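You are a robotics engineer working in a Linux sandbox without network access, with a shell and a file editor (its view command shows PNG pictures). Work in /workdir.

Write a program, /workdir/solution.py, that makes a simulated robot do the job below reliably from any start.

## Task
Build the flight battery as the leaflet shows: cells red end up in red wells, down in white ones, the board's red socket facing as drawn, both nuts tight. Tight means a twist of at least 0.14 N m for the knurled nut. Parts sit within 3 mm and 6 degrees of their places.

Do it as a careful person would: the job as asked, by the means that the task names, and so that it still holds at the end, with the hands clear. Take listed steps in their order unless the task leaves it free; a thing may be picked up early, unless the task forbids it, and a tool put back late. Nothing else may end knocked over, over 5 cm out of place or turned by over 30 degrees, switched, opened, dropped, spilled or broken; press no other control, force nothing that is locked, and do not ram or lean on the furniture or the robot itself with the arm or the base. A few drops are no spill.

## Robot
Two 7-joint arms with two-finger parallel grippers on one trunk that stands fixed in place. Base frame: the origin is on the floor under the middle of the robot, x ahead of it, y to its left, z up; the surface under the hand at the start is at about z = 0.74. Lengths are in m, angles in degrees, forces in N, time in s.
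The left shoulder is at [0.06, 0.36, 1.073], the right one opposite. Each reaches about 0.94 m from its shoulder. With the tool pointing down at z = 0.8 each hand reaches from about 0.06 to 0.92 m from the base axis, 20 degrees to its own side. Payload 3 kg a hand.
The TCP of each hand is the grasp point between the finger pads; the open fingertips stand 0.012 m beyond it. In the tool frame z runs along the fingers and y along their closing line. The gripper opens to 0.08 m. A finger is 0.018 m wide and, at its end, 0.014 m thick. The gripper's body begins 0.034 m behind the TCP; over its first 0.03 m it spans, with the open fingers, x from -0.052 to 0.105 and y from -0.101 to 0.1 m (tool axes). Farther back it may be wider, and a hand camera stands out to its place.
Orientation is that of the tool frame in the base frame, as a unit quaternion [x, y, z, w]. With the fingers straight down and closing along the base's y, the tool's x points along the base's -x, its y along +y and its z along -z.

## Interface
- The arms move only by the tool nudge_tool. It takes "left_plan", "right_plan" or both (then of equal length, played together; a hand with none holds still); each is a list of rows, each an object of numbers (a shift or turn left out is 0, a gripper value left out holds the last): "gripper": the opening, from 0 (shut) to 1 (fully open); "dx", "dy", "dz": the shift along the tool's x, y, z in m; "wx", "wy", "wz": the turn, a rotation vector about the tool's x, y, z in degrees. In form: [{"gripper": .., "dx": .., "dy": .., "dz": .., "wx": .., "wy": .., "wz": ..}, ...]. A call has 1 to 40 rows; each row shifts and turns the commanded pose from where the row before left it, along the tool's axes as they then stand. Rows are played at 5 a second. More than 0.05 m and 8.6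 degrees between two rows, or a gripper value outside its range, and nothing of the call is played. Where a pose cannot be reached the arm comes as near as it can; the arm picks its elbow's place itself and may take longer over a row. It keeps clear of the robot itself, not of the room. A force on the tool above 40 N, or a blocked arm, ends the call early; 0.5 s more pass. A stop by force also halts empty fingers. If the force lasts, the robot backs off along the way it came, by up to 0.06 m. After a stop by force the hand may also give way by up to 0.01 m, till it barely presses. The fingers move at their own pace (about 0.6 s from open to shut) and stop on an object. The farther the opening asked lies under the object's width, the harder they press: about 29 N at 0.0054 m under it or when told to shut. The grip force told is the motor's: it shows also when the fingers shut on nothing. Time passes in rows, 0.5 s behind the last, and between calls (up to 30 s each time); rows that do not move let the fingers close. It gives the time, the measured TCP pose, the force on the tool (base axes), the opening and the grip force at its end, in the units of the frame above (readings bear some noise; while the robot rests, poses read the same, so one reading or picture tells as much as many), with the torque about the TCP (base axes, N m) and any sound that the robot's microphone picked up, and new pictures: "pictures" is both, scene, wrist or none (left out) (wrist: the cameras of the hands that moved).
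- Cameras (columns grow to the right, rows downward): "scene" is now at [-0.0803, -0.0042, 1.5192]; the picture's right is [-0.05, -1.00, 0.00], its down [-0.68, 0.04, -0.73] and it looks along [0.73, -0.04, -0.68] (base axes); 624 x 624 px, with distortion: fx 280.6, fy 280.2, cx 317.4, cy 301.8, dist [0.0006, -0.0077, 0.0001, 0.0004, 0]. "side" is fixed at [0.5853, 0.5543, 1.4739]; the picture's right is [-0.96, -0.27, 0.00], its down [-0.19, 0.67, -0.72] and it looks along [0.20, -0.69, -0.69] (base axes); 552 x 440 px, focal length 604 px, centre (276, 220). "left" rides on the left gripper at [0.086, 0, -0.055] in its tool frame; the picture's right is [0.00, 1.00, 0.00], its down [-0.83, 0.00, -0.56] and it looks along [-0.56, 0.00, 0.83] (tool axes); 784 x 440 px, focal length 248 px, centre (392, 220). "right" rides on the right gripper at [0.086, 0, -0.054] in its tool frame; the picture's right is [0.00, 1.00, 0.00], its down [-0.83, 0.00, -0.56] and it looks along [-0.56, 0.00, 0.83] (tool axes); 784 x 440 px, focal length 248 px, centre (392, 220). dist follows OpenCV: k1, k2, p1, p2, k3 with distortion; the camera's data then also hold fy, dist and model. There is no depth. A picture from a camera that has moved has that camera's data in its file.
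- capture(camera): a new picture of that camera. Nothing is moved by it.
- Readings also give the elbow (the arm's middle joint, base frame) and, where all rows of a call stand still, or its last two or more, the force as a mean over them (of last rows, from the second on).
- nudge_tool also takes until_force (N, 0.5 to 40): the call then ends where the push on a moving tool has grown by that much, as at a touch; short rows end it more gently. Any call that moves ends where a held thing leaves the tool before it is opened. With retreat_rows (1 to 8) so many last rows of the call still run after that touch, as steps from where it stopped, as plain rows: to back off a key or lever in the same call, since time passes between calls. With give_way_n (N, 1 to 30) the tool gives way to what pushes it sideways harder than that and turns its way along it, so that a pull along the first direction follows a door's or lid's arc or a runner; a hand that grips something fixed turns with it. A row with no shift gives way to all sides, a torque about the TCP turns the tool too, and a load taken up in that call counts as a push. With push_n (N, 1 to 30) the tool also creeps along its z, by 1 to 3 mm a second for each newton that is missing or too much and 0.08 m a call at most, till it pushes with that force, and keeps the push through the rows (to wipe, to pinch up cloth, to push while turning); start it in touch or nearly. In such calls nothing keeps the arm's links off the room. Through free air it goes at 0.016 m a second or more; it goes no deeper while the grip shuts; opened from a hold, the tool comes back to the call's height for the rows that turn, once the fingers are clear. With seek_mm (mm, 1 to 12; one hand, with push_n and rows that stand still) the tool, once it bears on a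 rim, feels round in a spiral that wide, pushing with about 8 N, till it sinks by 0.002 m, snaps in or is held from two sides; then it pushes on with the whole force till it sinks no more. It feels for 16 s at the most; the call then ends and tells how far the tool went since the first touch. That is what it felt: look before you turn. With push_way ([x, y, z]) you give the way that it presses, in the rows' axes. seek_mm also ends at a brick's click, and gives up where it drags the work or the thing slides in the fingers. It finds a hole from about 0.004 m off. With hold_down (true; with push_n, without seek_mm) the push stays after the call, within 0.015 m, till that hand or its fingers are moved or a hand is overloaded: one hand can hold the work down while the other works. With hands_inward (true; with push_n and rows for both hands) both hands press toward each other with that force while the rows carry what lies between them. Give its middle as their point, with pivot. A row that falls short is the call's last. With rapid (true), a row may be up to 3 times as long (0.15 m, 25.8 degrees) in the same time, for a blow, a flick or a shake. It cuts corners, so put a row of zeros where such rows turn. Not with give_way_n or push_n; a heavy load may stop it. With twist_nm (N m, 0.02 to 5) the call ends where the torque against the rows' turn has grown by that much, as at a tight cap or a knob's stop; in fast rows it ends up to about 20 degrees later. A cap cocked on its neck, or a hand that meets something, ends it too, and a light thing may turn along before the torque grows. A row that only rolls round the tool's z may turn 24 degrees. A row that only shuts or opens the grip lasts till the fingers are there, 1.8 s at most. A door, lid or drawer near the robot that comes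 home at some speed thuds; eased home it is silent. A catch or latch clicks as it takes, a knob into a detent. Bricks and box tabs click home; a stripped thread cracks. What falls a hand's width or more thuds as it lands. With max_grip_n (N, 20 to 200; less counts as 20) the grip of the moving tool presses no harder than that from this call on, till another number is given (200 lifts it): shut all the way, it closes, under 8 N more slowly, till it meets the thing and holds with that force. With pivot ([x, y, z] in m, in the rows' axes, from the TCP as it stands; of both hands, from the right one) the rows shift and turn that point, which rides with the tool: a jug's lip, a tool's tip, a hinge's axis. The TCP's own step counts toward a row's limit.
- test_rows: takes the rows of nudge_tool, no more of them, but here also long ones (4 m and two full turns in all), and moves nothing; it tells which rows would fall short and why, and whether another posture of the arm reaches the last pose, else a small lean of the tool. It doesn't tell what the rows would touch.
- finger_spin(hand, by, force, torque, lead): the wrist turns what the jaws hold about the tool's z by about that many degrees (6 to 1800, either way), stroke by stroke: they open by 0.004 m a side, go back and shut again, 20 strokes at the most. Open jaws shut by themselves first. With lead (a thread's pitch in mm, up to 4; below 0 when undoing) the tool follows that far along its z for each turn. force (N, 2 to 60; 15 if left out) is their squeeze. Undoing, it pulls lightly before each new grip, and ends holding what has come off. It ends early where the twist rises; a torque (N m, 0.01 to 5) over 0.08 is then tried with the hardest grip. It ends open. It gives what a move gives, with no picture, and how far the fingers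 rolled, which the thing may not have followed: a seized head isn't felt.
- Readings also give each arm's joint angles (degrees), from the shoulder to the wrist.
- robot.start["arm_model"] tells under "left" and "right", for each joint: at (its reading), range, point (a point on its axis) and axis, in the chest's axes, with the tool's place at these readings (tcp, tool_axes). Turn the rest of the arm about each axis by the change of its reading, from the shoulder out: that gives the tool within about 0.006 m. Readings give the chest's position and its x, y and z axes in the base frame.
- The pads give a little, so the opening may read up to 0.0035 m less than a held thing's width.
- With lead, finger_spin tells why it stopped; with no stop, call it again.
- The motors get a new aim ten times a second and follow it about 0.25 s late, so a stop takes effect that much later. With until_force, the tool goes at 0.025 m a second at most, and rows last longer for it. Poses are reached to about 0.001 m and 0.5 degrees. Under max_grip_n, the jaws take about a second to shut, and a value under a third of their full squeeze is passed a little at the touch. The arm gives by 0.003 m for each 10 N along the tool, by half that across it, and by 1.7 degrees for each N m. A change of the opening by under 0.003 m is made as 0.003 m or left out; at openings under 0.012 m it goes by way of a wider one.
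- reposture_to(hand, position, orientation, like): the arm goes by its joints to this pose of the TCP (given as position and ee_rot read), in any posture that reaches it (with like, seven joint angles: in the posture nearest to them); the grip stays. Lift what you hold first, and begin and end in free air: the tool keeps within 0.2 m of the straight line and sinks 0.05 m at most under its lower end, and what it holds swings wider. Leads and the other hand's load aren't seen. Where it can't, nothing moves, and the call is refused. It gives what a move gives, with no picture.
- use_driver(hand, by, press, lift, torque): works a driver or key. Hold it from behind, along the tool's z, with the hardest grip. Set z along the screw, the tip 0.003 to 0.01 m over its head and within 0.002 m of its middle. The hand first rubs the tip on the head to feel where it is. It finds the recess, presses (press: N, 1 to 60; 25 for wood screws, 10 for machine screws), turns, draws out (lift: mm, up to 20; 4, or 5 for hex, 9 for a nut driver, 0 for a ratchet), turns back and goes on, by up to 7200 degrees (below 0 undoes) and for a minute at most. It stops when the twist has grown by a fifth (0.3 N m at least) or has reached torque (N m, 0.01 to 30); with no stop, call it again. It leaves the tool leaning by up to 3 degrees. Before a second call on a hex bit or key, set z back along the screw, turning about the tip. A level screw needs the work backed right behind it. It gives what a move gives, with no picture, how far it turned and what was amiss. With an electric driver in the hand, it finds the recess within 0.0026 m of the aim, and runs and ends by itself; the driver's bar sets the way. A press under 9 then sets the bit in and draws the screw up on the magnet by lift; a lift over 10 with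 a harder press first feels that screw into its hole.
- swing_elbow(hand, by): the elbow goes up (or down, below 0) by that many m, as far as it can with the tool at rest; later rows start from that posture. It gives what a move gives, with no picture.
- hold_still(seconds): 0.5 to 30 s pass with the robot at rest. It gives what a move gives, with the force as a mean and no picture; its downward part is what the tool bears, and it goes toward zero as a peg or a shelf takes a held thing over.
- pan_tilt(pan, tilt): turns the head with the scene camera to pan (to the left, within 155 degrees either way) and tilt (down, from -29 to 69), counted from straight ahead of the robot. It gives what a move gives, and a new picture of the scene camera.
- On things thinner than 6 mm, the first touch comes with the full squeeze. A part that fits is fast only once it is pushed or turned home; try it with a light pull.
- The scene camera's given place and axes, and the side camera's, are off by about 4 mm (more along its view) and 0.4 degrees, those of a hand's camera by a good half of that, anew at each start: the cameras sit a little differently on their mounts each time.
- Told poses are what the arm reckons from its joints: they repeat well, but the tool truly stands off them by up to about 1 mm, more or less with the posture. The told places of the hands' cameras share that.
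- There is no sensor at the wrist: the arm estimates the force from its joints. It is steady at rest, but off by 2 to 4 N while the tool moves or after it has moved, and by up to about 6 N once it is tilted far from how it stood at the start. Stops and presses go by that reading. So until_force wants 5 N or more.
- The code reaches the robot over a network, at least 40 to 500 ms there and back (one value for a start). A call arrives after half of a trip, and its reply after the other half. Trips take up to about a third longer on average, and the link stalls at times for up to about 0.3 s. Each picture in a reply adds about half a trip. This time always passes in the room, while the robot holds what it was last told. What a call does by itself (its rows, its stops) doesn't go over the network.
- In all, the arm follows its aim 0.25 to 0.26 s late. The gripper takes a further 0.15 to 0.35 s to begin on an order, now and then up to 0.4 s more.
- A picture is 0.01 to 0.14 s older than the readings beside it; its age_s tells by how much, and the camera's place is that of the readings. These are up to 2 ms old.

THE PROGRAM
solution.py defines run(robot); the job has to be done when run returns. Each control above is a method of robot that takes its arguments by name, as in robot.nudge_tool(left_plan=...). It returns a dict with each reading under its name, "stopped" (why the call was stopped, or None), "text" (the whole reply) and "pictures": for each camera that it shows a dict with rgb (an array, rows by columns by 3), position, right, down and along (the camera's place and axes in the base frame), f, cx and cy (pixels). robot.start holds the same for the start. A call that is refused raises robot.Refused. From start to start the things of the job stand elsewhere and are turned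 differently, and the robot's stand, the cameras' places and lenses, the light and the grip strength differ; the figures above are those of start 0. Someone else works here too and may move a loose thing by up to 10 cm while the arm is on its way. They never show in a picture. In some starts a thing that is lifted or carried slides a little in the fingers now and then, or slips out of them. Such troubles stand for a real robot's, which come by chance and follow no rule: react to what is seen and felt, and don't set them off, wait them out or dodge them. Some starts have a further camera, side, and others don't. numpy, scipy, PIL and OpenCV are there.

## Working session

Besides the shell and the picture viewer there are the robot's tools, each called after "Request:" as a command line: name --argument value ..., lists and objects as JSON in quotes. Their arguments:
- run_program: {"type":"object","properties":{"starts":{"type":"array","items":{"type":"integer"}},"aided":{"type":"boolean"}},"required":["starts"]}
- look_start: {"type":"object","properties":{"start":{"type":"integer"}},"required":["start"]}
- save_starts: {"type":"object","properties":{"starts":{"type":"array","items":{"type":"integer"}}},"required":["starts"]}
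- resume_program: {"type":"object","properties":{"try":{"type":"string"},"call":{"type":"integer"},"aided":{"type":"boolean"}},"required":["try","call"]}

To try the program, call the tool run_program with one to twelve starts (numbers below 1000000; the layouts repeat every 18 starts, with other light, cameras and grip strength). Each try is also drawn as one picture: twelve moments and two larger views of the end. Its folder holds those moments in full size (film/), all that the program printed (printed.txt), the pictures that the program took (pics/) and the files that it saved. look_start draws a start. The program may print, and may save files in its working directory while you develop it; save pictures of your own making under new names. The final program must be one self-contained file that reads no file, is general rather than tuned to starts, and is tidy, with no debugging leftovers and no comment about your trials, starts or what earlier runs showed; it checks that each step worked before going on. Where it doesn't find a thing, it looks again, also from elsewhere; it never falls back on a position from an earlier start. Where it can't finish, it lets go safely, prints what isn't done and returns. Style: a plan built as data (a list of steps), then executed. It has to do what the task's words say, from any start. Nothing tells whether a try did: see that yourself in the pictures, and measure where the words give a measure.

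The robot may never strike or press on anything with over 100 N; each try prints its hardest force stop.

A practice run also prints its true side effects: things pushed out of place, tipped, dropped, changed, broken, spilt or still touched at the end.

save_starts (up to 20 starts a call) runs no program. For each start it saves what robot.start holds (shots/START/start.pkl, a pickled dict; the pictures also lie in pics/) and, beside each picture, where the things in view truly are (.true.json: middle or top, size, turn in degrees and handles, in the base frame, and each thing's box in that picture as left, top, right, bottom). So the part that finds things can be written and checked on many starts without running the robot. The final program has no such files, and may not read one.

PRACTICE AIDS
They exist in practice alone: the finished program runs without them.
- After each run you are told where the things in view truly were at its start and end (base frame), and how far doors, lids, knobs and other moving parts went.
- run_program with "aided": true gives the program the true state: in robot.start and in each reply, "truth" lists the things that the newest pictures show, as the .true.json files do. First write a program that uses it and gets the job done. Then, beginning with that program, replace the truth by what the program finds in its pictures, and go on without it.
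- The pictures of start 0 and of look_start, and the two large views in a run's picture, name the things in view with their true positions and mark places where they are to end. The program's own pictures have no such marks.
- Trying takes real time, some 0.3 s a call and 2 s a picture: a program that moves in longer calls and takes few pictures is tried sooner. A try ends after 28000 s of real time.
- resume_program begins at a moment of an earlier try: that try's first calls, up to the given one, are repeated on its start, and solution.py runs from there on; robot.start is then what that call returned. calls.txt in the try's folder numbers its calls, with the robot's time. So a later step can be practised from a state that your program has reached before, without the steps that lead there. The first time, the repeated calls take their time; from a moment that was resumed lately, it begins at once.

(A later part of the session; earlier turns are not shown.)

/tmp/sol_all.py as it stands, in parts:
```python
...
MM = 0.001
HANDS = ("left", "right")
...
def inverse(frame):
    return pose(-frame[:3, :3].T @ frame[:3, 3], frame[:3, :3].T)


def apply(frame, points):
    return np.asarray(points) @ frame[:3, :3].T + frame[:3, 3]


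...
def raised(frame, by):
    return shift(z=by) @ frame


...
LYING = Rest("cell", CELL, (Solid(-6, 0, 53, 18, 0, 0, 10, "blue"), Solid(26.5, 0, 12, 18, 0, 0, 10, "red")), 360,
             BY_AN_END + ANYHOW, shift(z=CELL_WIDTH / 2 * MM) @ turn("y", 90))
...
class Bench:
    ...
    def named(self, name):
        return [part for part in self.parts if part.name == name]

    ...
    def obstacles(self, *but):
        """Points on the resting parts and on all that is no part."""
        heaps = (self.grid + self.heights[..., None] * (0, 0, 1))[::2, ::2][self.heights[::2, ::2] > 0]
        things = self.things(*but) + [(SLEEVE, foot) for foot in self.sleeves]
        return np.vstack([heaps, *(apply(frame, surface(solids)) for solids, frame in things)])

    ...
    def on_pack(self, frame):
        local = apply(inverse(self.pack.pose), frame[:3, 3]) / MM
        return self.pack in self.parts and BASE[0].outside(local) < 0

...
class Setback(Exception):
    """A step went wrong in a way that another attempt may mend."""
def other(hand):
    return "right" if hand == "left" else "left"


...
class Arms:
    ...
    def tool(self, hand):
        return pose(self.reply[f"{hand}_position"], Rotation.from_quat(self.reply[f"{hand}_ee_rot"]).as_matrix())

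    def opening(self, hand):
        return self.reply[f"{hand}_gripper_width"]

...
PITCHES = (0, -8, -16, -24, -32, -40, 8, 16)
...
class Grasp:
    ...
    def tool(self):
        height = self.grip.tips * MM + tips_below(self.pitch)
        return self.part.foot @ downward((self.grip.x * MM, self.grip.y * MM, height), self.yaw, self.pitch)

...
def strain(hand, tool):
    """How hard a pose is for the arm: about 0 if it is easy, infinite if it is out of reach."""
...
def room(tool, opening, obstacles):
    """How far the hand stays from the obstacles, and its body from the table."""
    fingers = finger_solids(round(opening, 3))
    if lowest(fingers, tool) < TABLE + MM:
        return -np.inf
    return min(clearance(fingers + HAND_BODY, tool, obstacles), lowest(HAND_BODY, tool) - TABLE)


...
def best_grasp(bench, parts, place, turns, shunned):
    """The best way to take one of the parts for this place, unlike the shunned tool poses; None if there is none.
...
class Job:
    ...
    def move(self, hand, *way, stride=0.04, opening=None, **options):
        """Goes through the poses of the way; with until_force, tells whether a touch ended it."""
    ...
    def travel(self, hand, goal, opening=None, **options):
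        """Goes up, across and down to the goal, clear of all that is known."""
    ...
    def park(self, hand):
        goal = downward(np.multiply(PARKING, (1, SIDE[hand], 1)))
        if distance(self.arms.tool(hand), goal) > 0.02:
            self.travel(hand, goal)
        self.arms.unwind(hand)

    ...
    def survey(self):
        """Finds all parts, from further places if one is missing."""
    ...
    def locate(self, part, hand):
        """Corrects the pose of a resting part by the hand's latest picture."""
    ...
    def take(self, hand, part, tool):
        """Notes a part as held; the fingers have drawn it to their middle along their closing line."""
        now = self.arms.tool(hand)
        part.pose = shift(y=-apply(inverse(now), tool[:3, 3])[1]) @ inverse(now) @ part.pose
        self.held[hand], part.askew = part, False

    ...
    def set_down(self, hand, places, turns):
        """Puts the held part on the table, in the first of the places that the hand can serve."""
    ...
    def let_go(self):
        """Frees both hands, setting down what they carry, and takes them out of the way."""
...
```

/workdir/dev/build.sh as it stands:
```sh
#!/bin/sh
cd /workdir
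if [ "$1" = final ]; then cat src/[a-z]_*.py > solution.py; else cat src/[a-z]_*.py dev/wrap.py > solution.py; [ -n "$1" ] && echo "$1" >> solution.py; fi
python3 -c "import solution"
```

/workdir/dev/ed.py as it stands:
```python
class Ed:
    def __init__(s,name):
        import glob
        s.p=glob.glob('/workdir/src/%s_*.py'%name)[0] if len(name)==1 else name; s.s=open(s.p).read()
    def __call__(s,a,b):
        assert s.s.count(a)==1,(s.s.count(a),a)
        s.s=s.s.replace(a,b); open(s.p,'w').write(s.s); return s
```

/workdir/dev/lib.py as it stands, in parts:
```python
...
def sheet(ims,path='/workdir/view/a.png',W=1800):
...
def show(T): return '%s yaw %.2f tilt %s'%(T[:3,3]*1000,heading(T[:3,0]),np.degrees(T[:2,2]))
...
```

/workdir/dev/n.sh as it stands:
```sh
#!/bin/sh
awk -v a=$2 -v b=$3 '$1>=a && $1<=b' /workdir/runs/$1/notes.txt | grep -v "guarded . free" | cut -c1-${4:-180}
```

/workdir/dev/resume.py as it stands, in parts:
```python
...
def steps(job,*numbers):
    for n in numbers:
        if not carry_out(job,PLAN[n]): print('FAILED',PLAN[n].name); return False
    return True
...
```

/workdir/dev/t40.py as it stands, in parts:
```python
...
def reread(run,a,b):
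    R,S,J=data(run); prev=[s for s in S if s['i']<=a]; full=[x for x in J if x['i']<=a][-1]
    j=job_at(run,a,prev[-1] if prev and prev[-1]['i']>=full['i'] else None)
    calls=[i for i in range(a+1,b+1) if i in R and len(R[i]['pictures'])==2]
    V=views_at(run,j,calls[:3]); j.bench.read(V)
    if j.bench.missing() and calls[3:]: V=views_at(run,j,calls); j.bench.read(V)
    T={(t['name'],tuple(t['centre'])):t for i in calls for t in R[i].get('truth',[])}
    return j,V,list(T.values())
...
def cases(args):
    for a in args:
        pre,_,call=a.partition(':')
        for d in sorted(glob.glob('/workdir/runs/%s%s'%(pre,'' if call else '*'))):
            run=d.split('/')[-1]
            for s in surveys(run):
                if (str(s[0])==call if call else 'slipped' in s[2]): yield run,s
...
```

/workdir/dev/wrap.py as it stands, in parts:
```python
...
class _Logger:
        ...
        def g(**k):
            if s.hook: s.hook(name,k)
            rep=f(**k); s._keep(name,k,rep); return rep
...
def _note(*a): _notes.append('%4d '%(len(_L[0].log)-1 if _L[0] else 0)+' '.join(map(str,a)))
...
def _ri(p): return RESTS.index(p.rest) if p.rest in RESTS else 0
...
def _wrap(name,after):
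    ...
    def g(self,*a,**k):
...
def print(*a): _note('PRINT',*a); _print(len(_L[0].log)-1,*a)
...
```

```bash
cd /workdir/dev && cat > t43.py <<'E'
from t40 import *
ims=[]
for run,(a,b,why) in cases(sys.argv[1:]):
    j,V,T=reread(run,a,b); bn=j.bench
    for p in bn.parts[1:]:
        if p.rest is LYING:
            O=bn.obstacles(p); print(run,show(p.foot),'pack',show(bn.pack.pose))
            for grip in p.rest.grips:
                r=[(room(g.tool,grip.opening*MM,O)*1000,min(strain(h,g.tool),99),h,y,pi) for h in HANDS for y in grip.yaws for pi in PITCHES for g in [Grasp(h,p,grip,y,pi)]]
                ok=[x for x in r if x[1]<99]
                print('  ',grip.x,grip.tips,grip.width,'any %.1f'%max(r)[0],'reachable',ok and '%.1f %.1f %s %s %s'%max(ok))
            L=apply(inverse(p.foot),O)/MM; L=L[(np.abs(L[:,:2])<70).all(1)]
            im=np.full((560,560,3),255,np.uint8)
            for x,y,z in L[np.argsort(L[:,2])]: cv2.circle(im,(int(280+4*x),int(280-4*y)),3,(int(np.clip(z*6,0,255)),0,int(np.clip(255-z*6,0,255))) if z>3 else (0,200,0),-1)
            cv2.rectangle(im,(280-130,280-36),(280+130,280+36),(0,0,0),1); ims.append(im)
sheet(ims,W=1200)
E
timeout 570 python3 t43.py 026_start80:122 026_start83:124
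```

```text
026_start80 [732.2  262.05 744.2 ] yaw -172.46 tilt [-2.99 -0.4 ] pack [630.06  -3.59 739.96] yaw 90.16 tilt [ 0. -0.]
   -21 3 18.0 any -9.5 reachable -9.5 1.0 left 0 16
   -21 5.5 18.0 any -7.1 reachable -7.1 1.0 left 0 16
   21 3 18.0 any -5.9 reachable -5.9 0.1 left 180 0
   21 5.5 18.0 any -4.4 reachable -4.4 0.1 left 180 -32
   -30 5 18.0 any -5.3 reachable -6.1 0.1 left 180 -32
   -14 5 18.0 any -3.4 reachable -3.4 0.1 left 180 -24
   -7 5 18.0 any 0.9 reachable 0.9 0.1 left 180 -32
   0 5 18.0 any -4.1 reachable -4.1 0.1 left 180 -32
   7 5 18.0 any -5.2 reachable -5.2 0.1 left 180 -32
   14 5 18.0 any -5.2 reachable -5.2 0.1 left 180 -24
   30 5 18.0 any -2.4 reachable -2.4 0.9 left 0 -16
   0 4 65.0 any -0.4 reachable -0.4 0.0 left 90 -24
   0 8 65.0 any 1.4 reachable 1.4 0.0 left 90 -32
026_start83 [578.41 136.52 752.59] yaw 28.03 tilt [-18.7   -9.95] pack [630.86 133.23 740.02] yaw -89.81 tilt [ 0. -0.]
   -21 3 18.0 any -11.6 reachable -11.6 0.7 right 0 16
   -21 5.5 18.0 any -9.2 reachable -9.2 0.7 right 0 16
   21 3 18.0 any -4.2 reachable -4.2 1.7 right 180 0
   21 5.5 18.0 any -3.6 reachable -3.6 1.7 right 180 0
   -30 5 18.0 any -7.8 reachable -7.8 1.6 right 180 16
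   -14 5 18.0 any -4.5 reachable -4.5 1.6 right 180 -24
   -7 5 18.0 any -5.1 reachable -5.1 1.6 right 180 -16
   0 5 18.0 any -2.7 reachable -2.7 1.6 right 180 -16
   7 5 18.0 any -1.6 reachable -1.6 1.7 right 180 -16
   14 5 18.0 any -2.6 reachable -2.6 1.7 right 180 -8
   30 5 18.0 any -2.8 reachable -2.8 1.7 right 180 16
   0 4 65.0 any -inf reachable -inf 3.2 right 270 0
   0 8 65.0 any -inf reachable -inf 3.2 right 270 0
```

View /workdir/view/a.png

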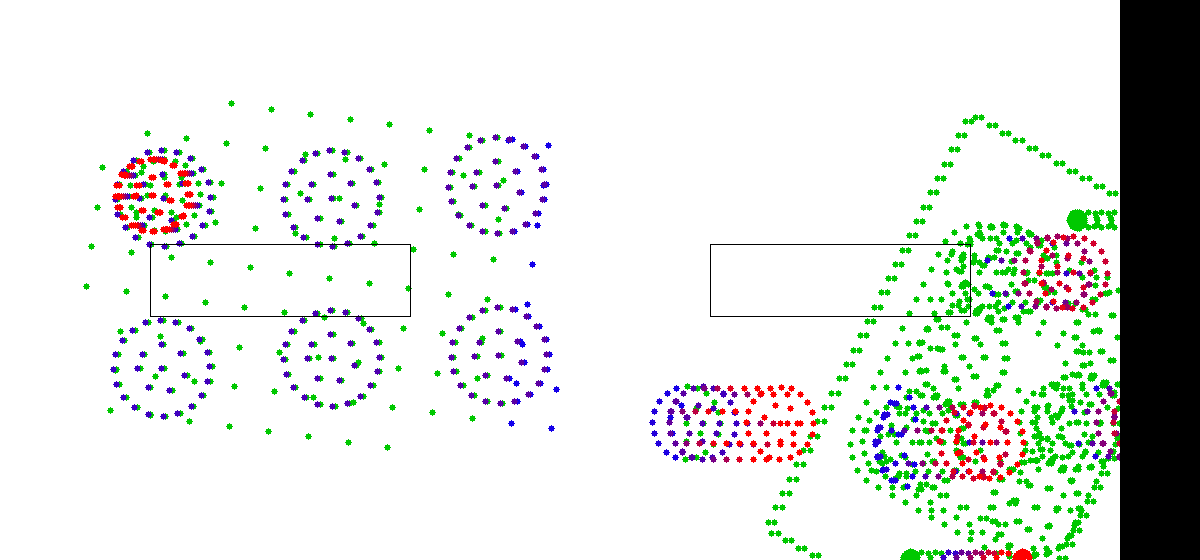

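```bash
cd /workdir/dev && python3 - <<'E'
from ed import Ed
e=Ed('f')
e("for margin in (0.002, -0.003):","for margin in (0.002, 0.0, -0.003):")
e=Ed('g')
e('''    def pick(self, grasp):
        hand, part = grasp.hand, grasp.part
        self.tried.append(grasp.tool)
        self.park(other(hand))
        self.travel(hand, grasp.poised, grasp.grip.opening * MM, look=True)
        self.locate(part, hand)
        self.move(hand, grasp.poised)
''','''    def choose(self, parts, place, turns):
        """The best grasp of one of the parts, first of all of one that has fallen onto the pack."""
        fallen = [part for part in parts if self.bench.on_pack(part.pose)]
        for some in (fallen, [part for part in parts if part not in fallen]):
            if grasp := best_grasp(self.bench, some, place, turns, self.tried):
                return grasp
        raise Setback("there is no such part that can be taken")

    def approach(self, grasp):
        self.park(other(grasp.hand))
        self.travel(grasp.hand, grasp.poised, grasp.grip.opening * MM, look=True)
        self.locate(grasp.part, grasp.hand)

    def pick(self, name, place, turns):
        """Takes a part of this name in a way that suits the place where it is to go; gives the grasp."""
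        grasp = self.choose(self.bench.named(name), place, turns)
        if grasp.part.askew:
            self.approach(grasp)
            grasp = self.choose([grasp.part], place, turns)
        hand, part = grasp.hand, grasp.part
        self.tried.append(grasp.tool)
        self.approach(grasp)
        self.move(hand, grasp.poised)
''')
e('''        self.take(hand, part, grasp.tool)

''','''        self.take(hand, part, grasp.tool)
        return grasp

''')
e('''            grasp = best_grasp(self.bench, [base], spot, (0, 180), self.tried)
            if grasp is None:
                raise Setback("the base can't be taken")
            self.pick(grasp)
            self.set_down(grasp.hand, [spot], (0, 180))
            self.move(grasp.hand, raised(self.arms.tool(grasp.hand), 0.02), look=True)
            self.locate(base, grasp.hand)
''','''            hand = self.pick("base", spot, (0, 180)).hand
            self.set_down(hand, [spot], (0, 180))
            self.move(hand, raised(self.arms.tool(hand), 0.02), look=True)
            self.locate(base, hand)
''')
e('''        """Fetches a part, first of all one that has fallen onto the pack, and puts it on its seat."""''','''        """Fetches a part and puts it on its seat, unless it has got there in an earlier attempt."""''')
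e('''        parts = self.bench.named(seat.name)
        parts = [part for part in parts if self.bench.on_pack(part.pose)] or parts
        grasp = best_grasp(self.bench, parts, self.bench.pack.pose @ seat.place, seat.turns, self.tried)
        if grasp is None:
            raise Setback(f"no {seat.name} can be taken")
        hand = grasp.hand
        self.pick(grasp)
''','''        grasp = self.pick(seat.name, self.bench.pack.pose @ seat.place, seat.turns)
        hand = grasp.hand
''')
e=Ed('wrap.py')
e("""_wrap('pick',lambda j,b,r,g:_note(' pick',g.hand,g.part.name,_ri(g.part),'yaw',g.yaw,'pitch',g.pitch,'w %.1f'%(j.arms.opening(g.hand)*1000),'N',j.arms.reply[g.hand+'_grasp_force']))""",
"""_wrap('approach',lambda j,b,r,g:_note(' grasp',g.hand,g.part.name,_ri(g.part),'x',g.grip.x,'w',g.grip.width,'tips',g.grip.tips,'yaw',g.yaw,'pitch',g.pitch))
_wrap('take',lambda j,b,r,hand,*a:_note(' took w %.1f'%(j.arms.opening(hand)*1000),'N',j.arms.reply[hand+'_grasp_force']))""")
E
cat > e3.py <<'E'
def experiment(job):
    job.held=dict.fromkeys(HANDS); job.let_go(); job.survey()
    n=_STATE['step']
    while n<8:
        if not steps(job,n): return
        n+=1
        if n>=_STATE['step']+2 and not any(p.askew for p in job.bench.parts): break
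E
python3 resume.py 026_start80 122 e3.py
```

```text
state of call 117 step 6
```

Request:
resume_program --try "026_start80" --call 122 --aided true

```text
start 80: the program ran to its end; ended at 723 s after 161 calls; force stops 0; side effects: none; picture: runs/027_start80/film.png
truly, at the start (base frame, m): 
truly, at the end (base frame, m): pack base middle [0.63, -0.002, 0.78], turned 90.0 degrees; flight cell middle [0.648, -0.026, 0.777], turned -145.0 degrees; flight cell middle [0.648, -0.002, 0.777], turned 168.0 degrees; flight cell middle [0.648, 0.022, 0.777], turned 7.0 degrees; flight cell middle [0.613, -0.002, 0.777], turned 9.0 degrees; flight cell middle [0.631, 0.134, 0.757], turned 0.0 degrees; flight cell middle [0.613, -0.026, 0.777], turned -139.0 degrees; cell spacer middle [0.775, 0.066, 0.746], turned 158.0 degrees; contact board middle [0.801, -0.102, 0.748], turned -64.0 degrees; knurled nut middle [0.683, -0.133, 0.746], turned -53.0 degrees; knurled nut middle [0.622, -0.151, 0.746], turned -83.0 degrees; cell holder middle [0.631, 0.146, 0.748], turned -180.0 degrees; receiver middle [0.72, -0.425, 0.767], turned -90.0 degrees; timer cover middle [0.725, -0.6, 0.78], turned -90.0 degrees; card holder middle [0.72, -0.425, 0.747], turned -90.0 degrees; flight battery leaflet middle [0.981, -0.04, 0.873], turned -86.0 degrees
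36 cell red end down in the well at (24, 17.5): the cell has to be set down and taken anew
56 cell red end down in the well at (24, 17.5): the fingers met something on their way to the cell
73 cell red end down in the well at (24, 17.5): the fingers met something on their way to the cell
91 cell red end down in the well at (24, 17.5): the fingers met something on their way to the cell
108 cell red end down in the well at (24, 17.5): the fingers met something on their way to the cell
126 cell red end down in the well at (24, 17.5): the fingers met something on their way to the cell
143 cell red end down in the well at (24, 17.5): the fingers met something on their way to the cell
161 cell red end down in the well at (24, 17.5): the fingers met something on their way to the cell
161 FAILED cell red end down in the well at (24, 17.5)
```

```bash
cd /workdir/dev && ./n.sh 027_start80 20 58 200 | grep -v "locate base"; python3 resume.py 026_start77 56 e3.py
```

```text
  23   measure r cell q0.88 n77/1 [ 0.2  0.1 25.6] moved [ 0.1  0.2 -0. ] [ 0.1 -0.2  0. ] z 866.7 ERR [-0.6  0.2] foot -0.8 yaw -139.0 tilt 180
  25   measure r cell q0.80 n70/6 [ 0.6 -0.  25.5] moved [ 0.4 -0.1 -0.1] [-0.3 -0.1  0. ] z 800.6 ERR [-0.4 -0. ] foot 0.1 yaw -139.0 tilt 180
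  28   seated cell True q0.90 n70/2 [ 0.2  0.  -0.1]
  28 STEP cell red end down in the well at (24, 17.5) t 391.4 real 42
  31   locate cell q0.95 n112/4 ASKEW [730.9 262.  757. ] y8.0 t[-56.7  -8. ] moved [ 2.5  1.8 -0.2] ERR [-0.1  1. ] foot -18.5 yaw 102.0 tilt 93
  31  grasp left cell 3 x -14 w 18.0 tips 5 yaw 180 pitch -24
  33   locate cell q0.95 n112/4 ASKEW [731.  262.  756.7] y8.0 t[-56.6  -8. ] moved [ 0.1 -0.  -0.3] ERR [-0.  1.] foot -18.8 yaw 102.0 tilt 93
  33  grasp left cell 3 x -7 w 18.0 tips 5 yaw 180 pitch -24
  36  took w 16.7 N 41.9
  36 PRINT cell red end down in the well at (24, 17.5): the cell has to be set down and taken anew
  38    guarded l stop off [ 0.2 -0.1 12.7] F [-0.9, 1.1, 0.6]
  47  survey missing [] ba0(630 -4 740 0.78) ce3~(629 135 757 0.75) sp4(775 63 740 0.91) bo5(800 -101 740 0.81) nu6(622 -152 740 1.00) nu6(683 -135 740 1.00)
  49   seated cell False q0.00 n0/2 [0. 0. 0.]
  51   locate cell q0.94 n111/4 ASKEW [630.  134.6 756.1] y-90.2 t[ 0.2 57.3] moved [ 0.5 -0.4 -0.8] ERR [-1.   0.6] foot -20.4 yaw 0.0 tilt 90
  51  grasp left cell 3 x 21 w 18.0 tips 3 yaw 180 pitch 0
  53   locate cell q0.97 n114/4 ASKEW [630.3 134.7 755.7] y-90.0 t[-0.  57.3] moved [ 0.4  0.1 -0.3] ERR [-0.7  0.7] foot -20.8 yaw 0.0 tilt 90
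  53  grasp left cell 3 x 21 w 18.0 tips 3 yaw 180 pitch 0
  55    guarded l stop off [-0.  -0.1  6.7] F [-0.1, 0.7, -0.1]
  56 PRINT cell red end down in the well at (24, 17.5): the fingers met something on their way to the cell
state of call 51 step 2
```

Request:
resume_program --try "026_start77" --call 56 --aided true

```text
start 77: the program ran to its end; ended at 487 s after 135 calls; force stops 0; side effects: none; picture: runs/028_start77/film.png
truly, at the start (base frame, m): pack base middle [0.814, 0.15, 0.78], turned 12.0 degrees; flight cell middle [0.758, 0.33, 0.776], turned -78.0 degrees; flight cell middle [0.767, 0.289, 0.776], turned -28.0 degrees; flight cell middle [0.799, 0.339, 0.776], turned 22.0 degrees; flight cell middle [0.808, 0.298, 0.776], turned 72.0 degrees; flight cell middle [0.84, 0.348, 0.776], turned 122.0 degrees; flight cell middle [0.849, 0.307, 0.776], turned 172.0 degrees; cell spacer middle [0.606, 0.167, 0.746], turned 178.0 degrees; contact board middle [0.716, -0.091, 0.748], turned -92.0 degrees; knurled nut middle [0.616, -0.022, 0.746], turned -167.0 degrees; knurled nut middle [0.709, -0.002, 0.746], turned 145.0 degrees; receiver middle [0.72, -0.325, 0.767], turned -90.0 degrees; card holder middle [0.72, -0.325, 0.747], turned -90.0 degrees; timer cover middle [0.725, -0.5, 0.78], turned -90.0 degrees
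truly, at the end (base frame, m): pack base middle [0.707, 0.118, 0.78], turned 59.0 degrees; flight cell middle [0.704, 0.148, 0.777], turned 161.0 degrees; flight cell middle [0.722, 0.109, 0.777], turned -90.0 degrees; flight cell middle [0.709, 0.088, 0.777], turned 36.0 degrees; flight cell middle [0.734, 0.13, 0.777], turned -19.0 degrees; flight cell middle [0.679, 0.106, 0.777], turned 47.0 degrees; flight cell middle [0.692, 0.127, 0.777], turned 96.0 degrees; cell spacer middle [0.606, 0.167, 0.746], turned 178.0 degrees; contact board middle [0.716, -0.091, 0.748], turned -92.0 degrees; knurled nut middle [0.616, -0.022, 0.746], turned -167.0 degrees; knurled nut middle [0.709, -0.002, 0.746], turned 145.0 degrees; cell holder middle [0.804, 0.318, 0.748], turned -78.0 degrees; timer cover middle [0.725, -0.5, 0.78], turned -90.0 degrees; flight battery leaflet middle [1.023, 0.148, 0.873], turned -90.0 degrees; receiver middle [0.72, -0.325, 0.767], turned -90.0 degrees; card holder middle [0.72, -0.325, 0.747], turned -90.0 degrees
16 cell red end up in the well at (-24, -17.5): the cell has to be set down and taken anew
77 cell red end down in the well at (0, -17.5): the cell slipped out of the left hand
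```

```bash
cd /workdir/dev && ./n.sh 028_start77 0 50 170 | grep -v "locate base"; python3 resume.py 026_start78 84 e3.py
```

```text
   9  survey missing [] ba0(701 116 740 0.85) ce1~(796 337 779 0.75) ce1(802 297 777 0.75) ce2(763 289 777 0.72) ce3~(712 172 764 0.72) ce1(843 305 777 0.66) ce2(835 347 
   9 STEP cell red end up in the well at (-24, -17.5) t 172.0 real 17
  11   locate cell q0.78 n92/4 ASKEW [715.9 171.8 763.2] y-123.4 t[27.5 41.8] moved [ 3.6  0.1 -0.7] ERR [-2.1 -1.2] foot -7.3 yaw 81.0 tilt 119
  11  grasp left cell 3 x 14 w 18.0 tips 5 yaw 0 pitch 0
  13   locate cell q0.85 n100/4 ASKEW [715.9 171.9 763. ] y-123.6 t[27.9 42. ] moved [-0.   0.1 -0.3] ERR [-2.1 -1.1] foot -7.5 yaw 81.0 tilt 119
  13  grasp left cell 3 x 14 w 18.0 tips 5 yaw 0 pitch 0
  16  took w 16.9 N 26.3
  16 PRINT cell red end up in the well at (-24, -17.5): the cell has to be set down and taken anew
  19    guarded l stop off [ 0.  -0.8  4.4] F [1.5, -0.1, 1.0]
  27  survey missing [] ba0(701 117 740 0.92) ce1~(797 338 776 0.78) ce1(802 296 777 0.72) ce2(762 288 777 0.69) ce3~(660 -4 749 0.65) ce1~(848 308 773 0.63) ce2(835 347 
  29   seated cell False q0.00 n0/2 [0. 0. 0.]
  31   locate cell q0.82 n97/3  [799.  341.8 776.6] y-0.1 t[ 0. -0.] moved [2.3 4.  0.1] ERR [-0.   2.8] foot 0.1 yaw 22.0 tilt 0
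  31  grasp left cell 1 x 0.0 w 18.0 tips 46 yaw 240 pitch 0
  33   locate cell q0.72 n84/1  [799.3 341.4 776.6] y-0.1 t[ 0. -0.] moved [ 0.4 -0.4  0. ] ERR [0.3 2.4] foot 0.1 yaw 22.0 tilt 0
  33  grasp left cell 1 x 0.0 w 18.0 tips 46 yaw 225 pitch 0
  36  took w 17.4 N 26.0
  37   measure l cell q0.85 n73/1 [ 0.1  0.  25.8] moved [-0.1  0.   0.5] [-0.6  0.7 -0. ] z 865.9 ERR [0.2 3.1] foot 0.4 yaw 37.0 tilt 0
  39   measure l cell q0.97 n83/1 [-0.1 -0.  26.2] moved [-0.2 -0.   0.4] [ 0.4 -0.2 -0. ] z 799.9 ERR [0.7 2.1] foot -0.6 yaw 37.0 tilt 1
  40    guarded l stop off [0.5 0.2 3.4] F [1.6, -0.2, 1.1]
  42   seated cell True q0.91 n80/2 [-0.1 -0.3 -0.5]
  42 STEP cell red end up in the well at (24, -17.5) t 259.1 real 69
  44   locate cell q0.75 n89/1  [805.5 299.3 776.6] y-0.0 t[-0. -0.] moved [ 3.3  2.9 -0.1] ERR [-2.5  1.3] foot 0.1 yaw 72.0 tilt 0
  44  grasp left cell 1 x 0.0 w 18.0 tips 46 yaw 330 pitch 0
  47  took w 17.4 N 26.0
  48   measure l cell q0.90 n77/1 [-0.1  0.  25.2] moved [-0.2  0.1  0.6] [-0.3 -0.5 -0. ] z 865.4 ERR [1.  3.3] foot -0.1 yaw -18.0 tilt 1
  50   measure l cell q0.90 n77/1 [-0.2 -0.1 25.4] moved [-0.1 -0.1  0.2] [ 0.3  0.4 -0. ] z 800.7 ERR [0.1 3. ] foot 0.2 yaw -18.0 tilt 1
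state of call 79 step 6
```

Request:
resume_program --try "026_start78" --call 84 --aided true

```text
start 78: the program ran to its end; ended at 338 s after 53 calls; force stops 0; side effects: none; picture: runs/029_start78/film.png
truly, at the start (base frame, m): 
truly, at the end (base frame, m): pack base middle [0.72, -0.029, 0.78], turned 90.0 degrees; flight cell middle [0.737, -0.005, 0.777], turned -146.0 degrees; flight cell middle [0.702, -0.053, 0.777], turned -57.0 degrees; flight cell middle [0.703, -0.028, 0.777], turned 50.0 degrees; flight cell middle [0.703, -0.004, 0.777], turned -26.0 degrees; flight cell middle [0.738, -0.028, 0.777], turned 75.0 degrees; flight cell middle [0.737, -0.053, 0.777], turned 108.0 degrees; cell spacer middle [0.598, -0.002, 0.746], turned -171.0 degrees; contact board middle [0.817, -0.248, 0.748], turned 90.0 degrees; knurled nut middle [0.735, -0.195, 0.746], turned -68.0 degrees; knurled nut middle [0.558, -0.104, 0.746], turned 164.0 degrees; cell holder middle [0.681, 0.202, 0.748], turned -95.0 degrees; flight battery leaflet middle [1.024, 0.03, 0.873], turned -90.0 degrees; receiver middle [0.72, -0.425, 0.767], turned -90.0 degrees; card holder middle [0.72, -0.425, 0.747], turned -90.0 degrees
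```

```bash
cd /workdir && dev/build.sh "_DROP.update(p=dict(nut=0.6,spacer=0.6,board=0.6),most=7,rows=(3,17))"
```

```text
(no output)
```

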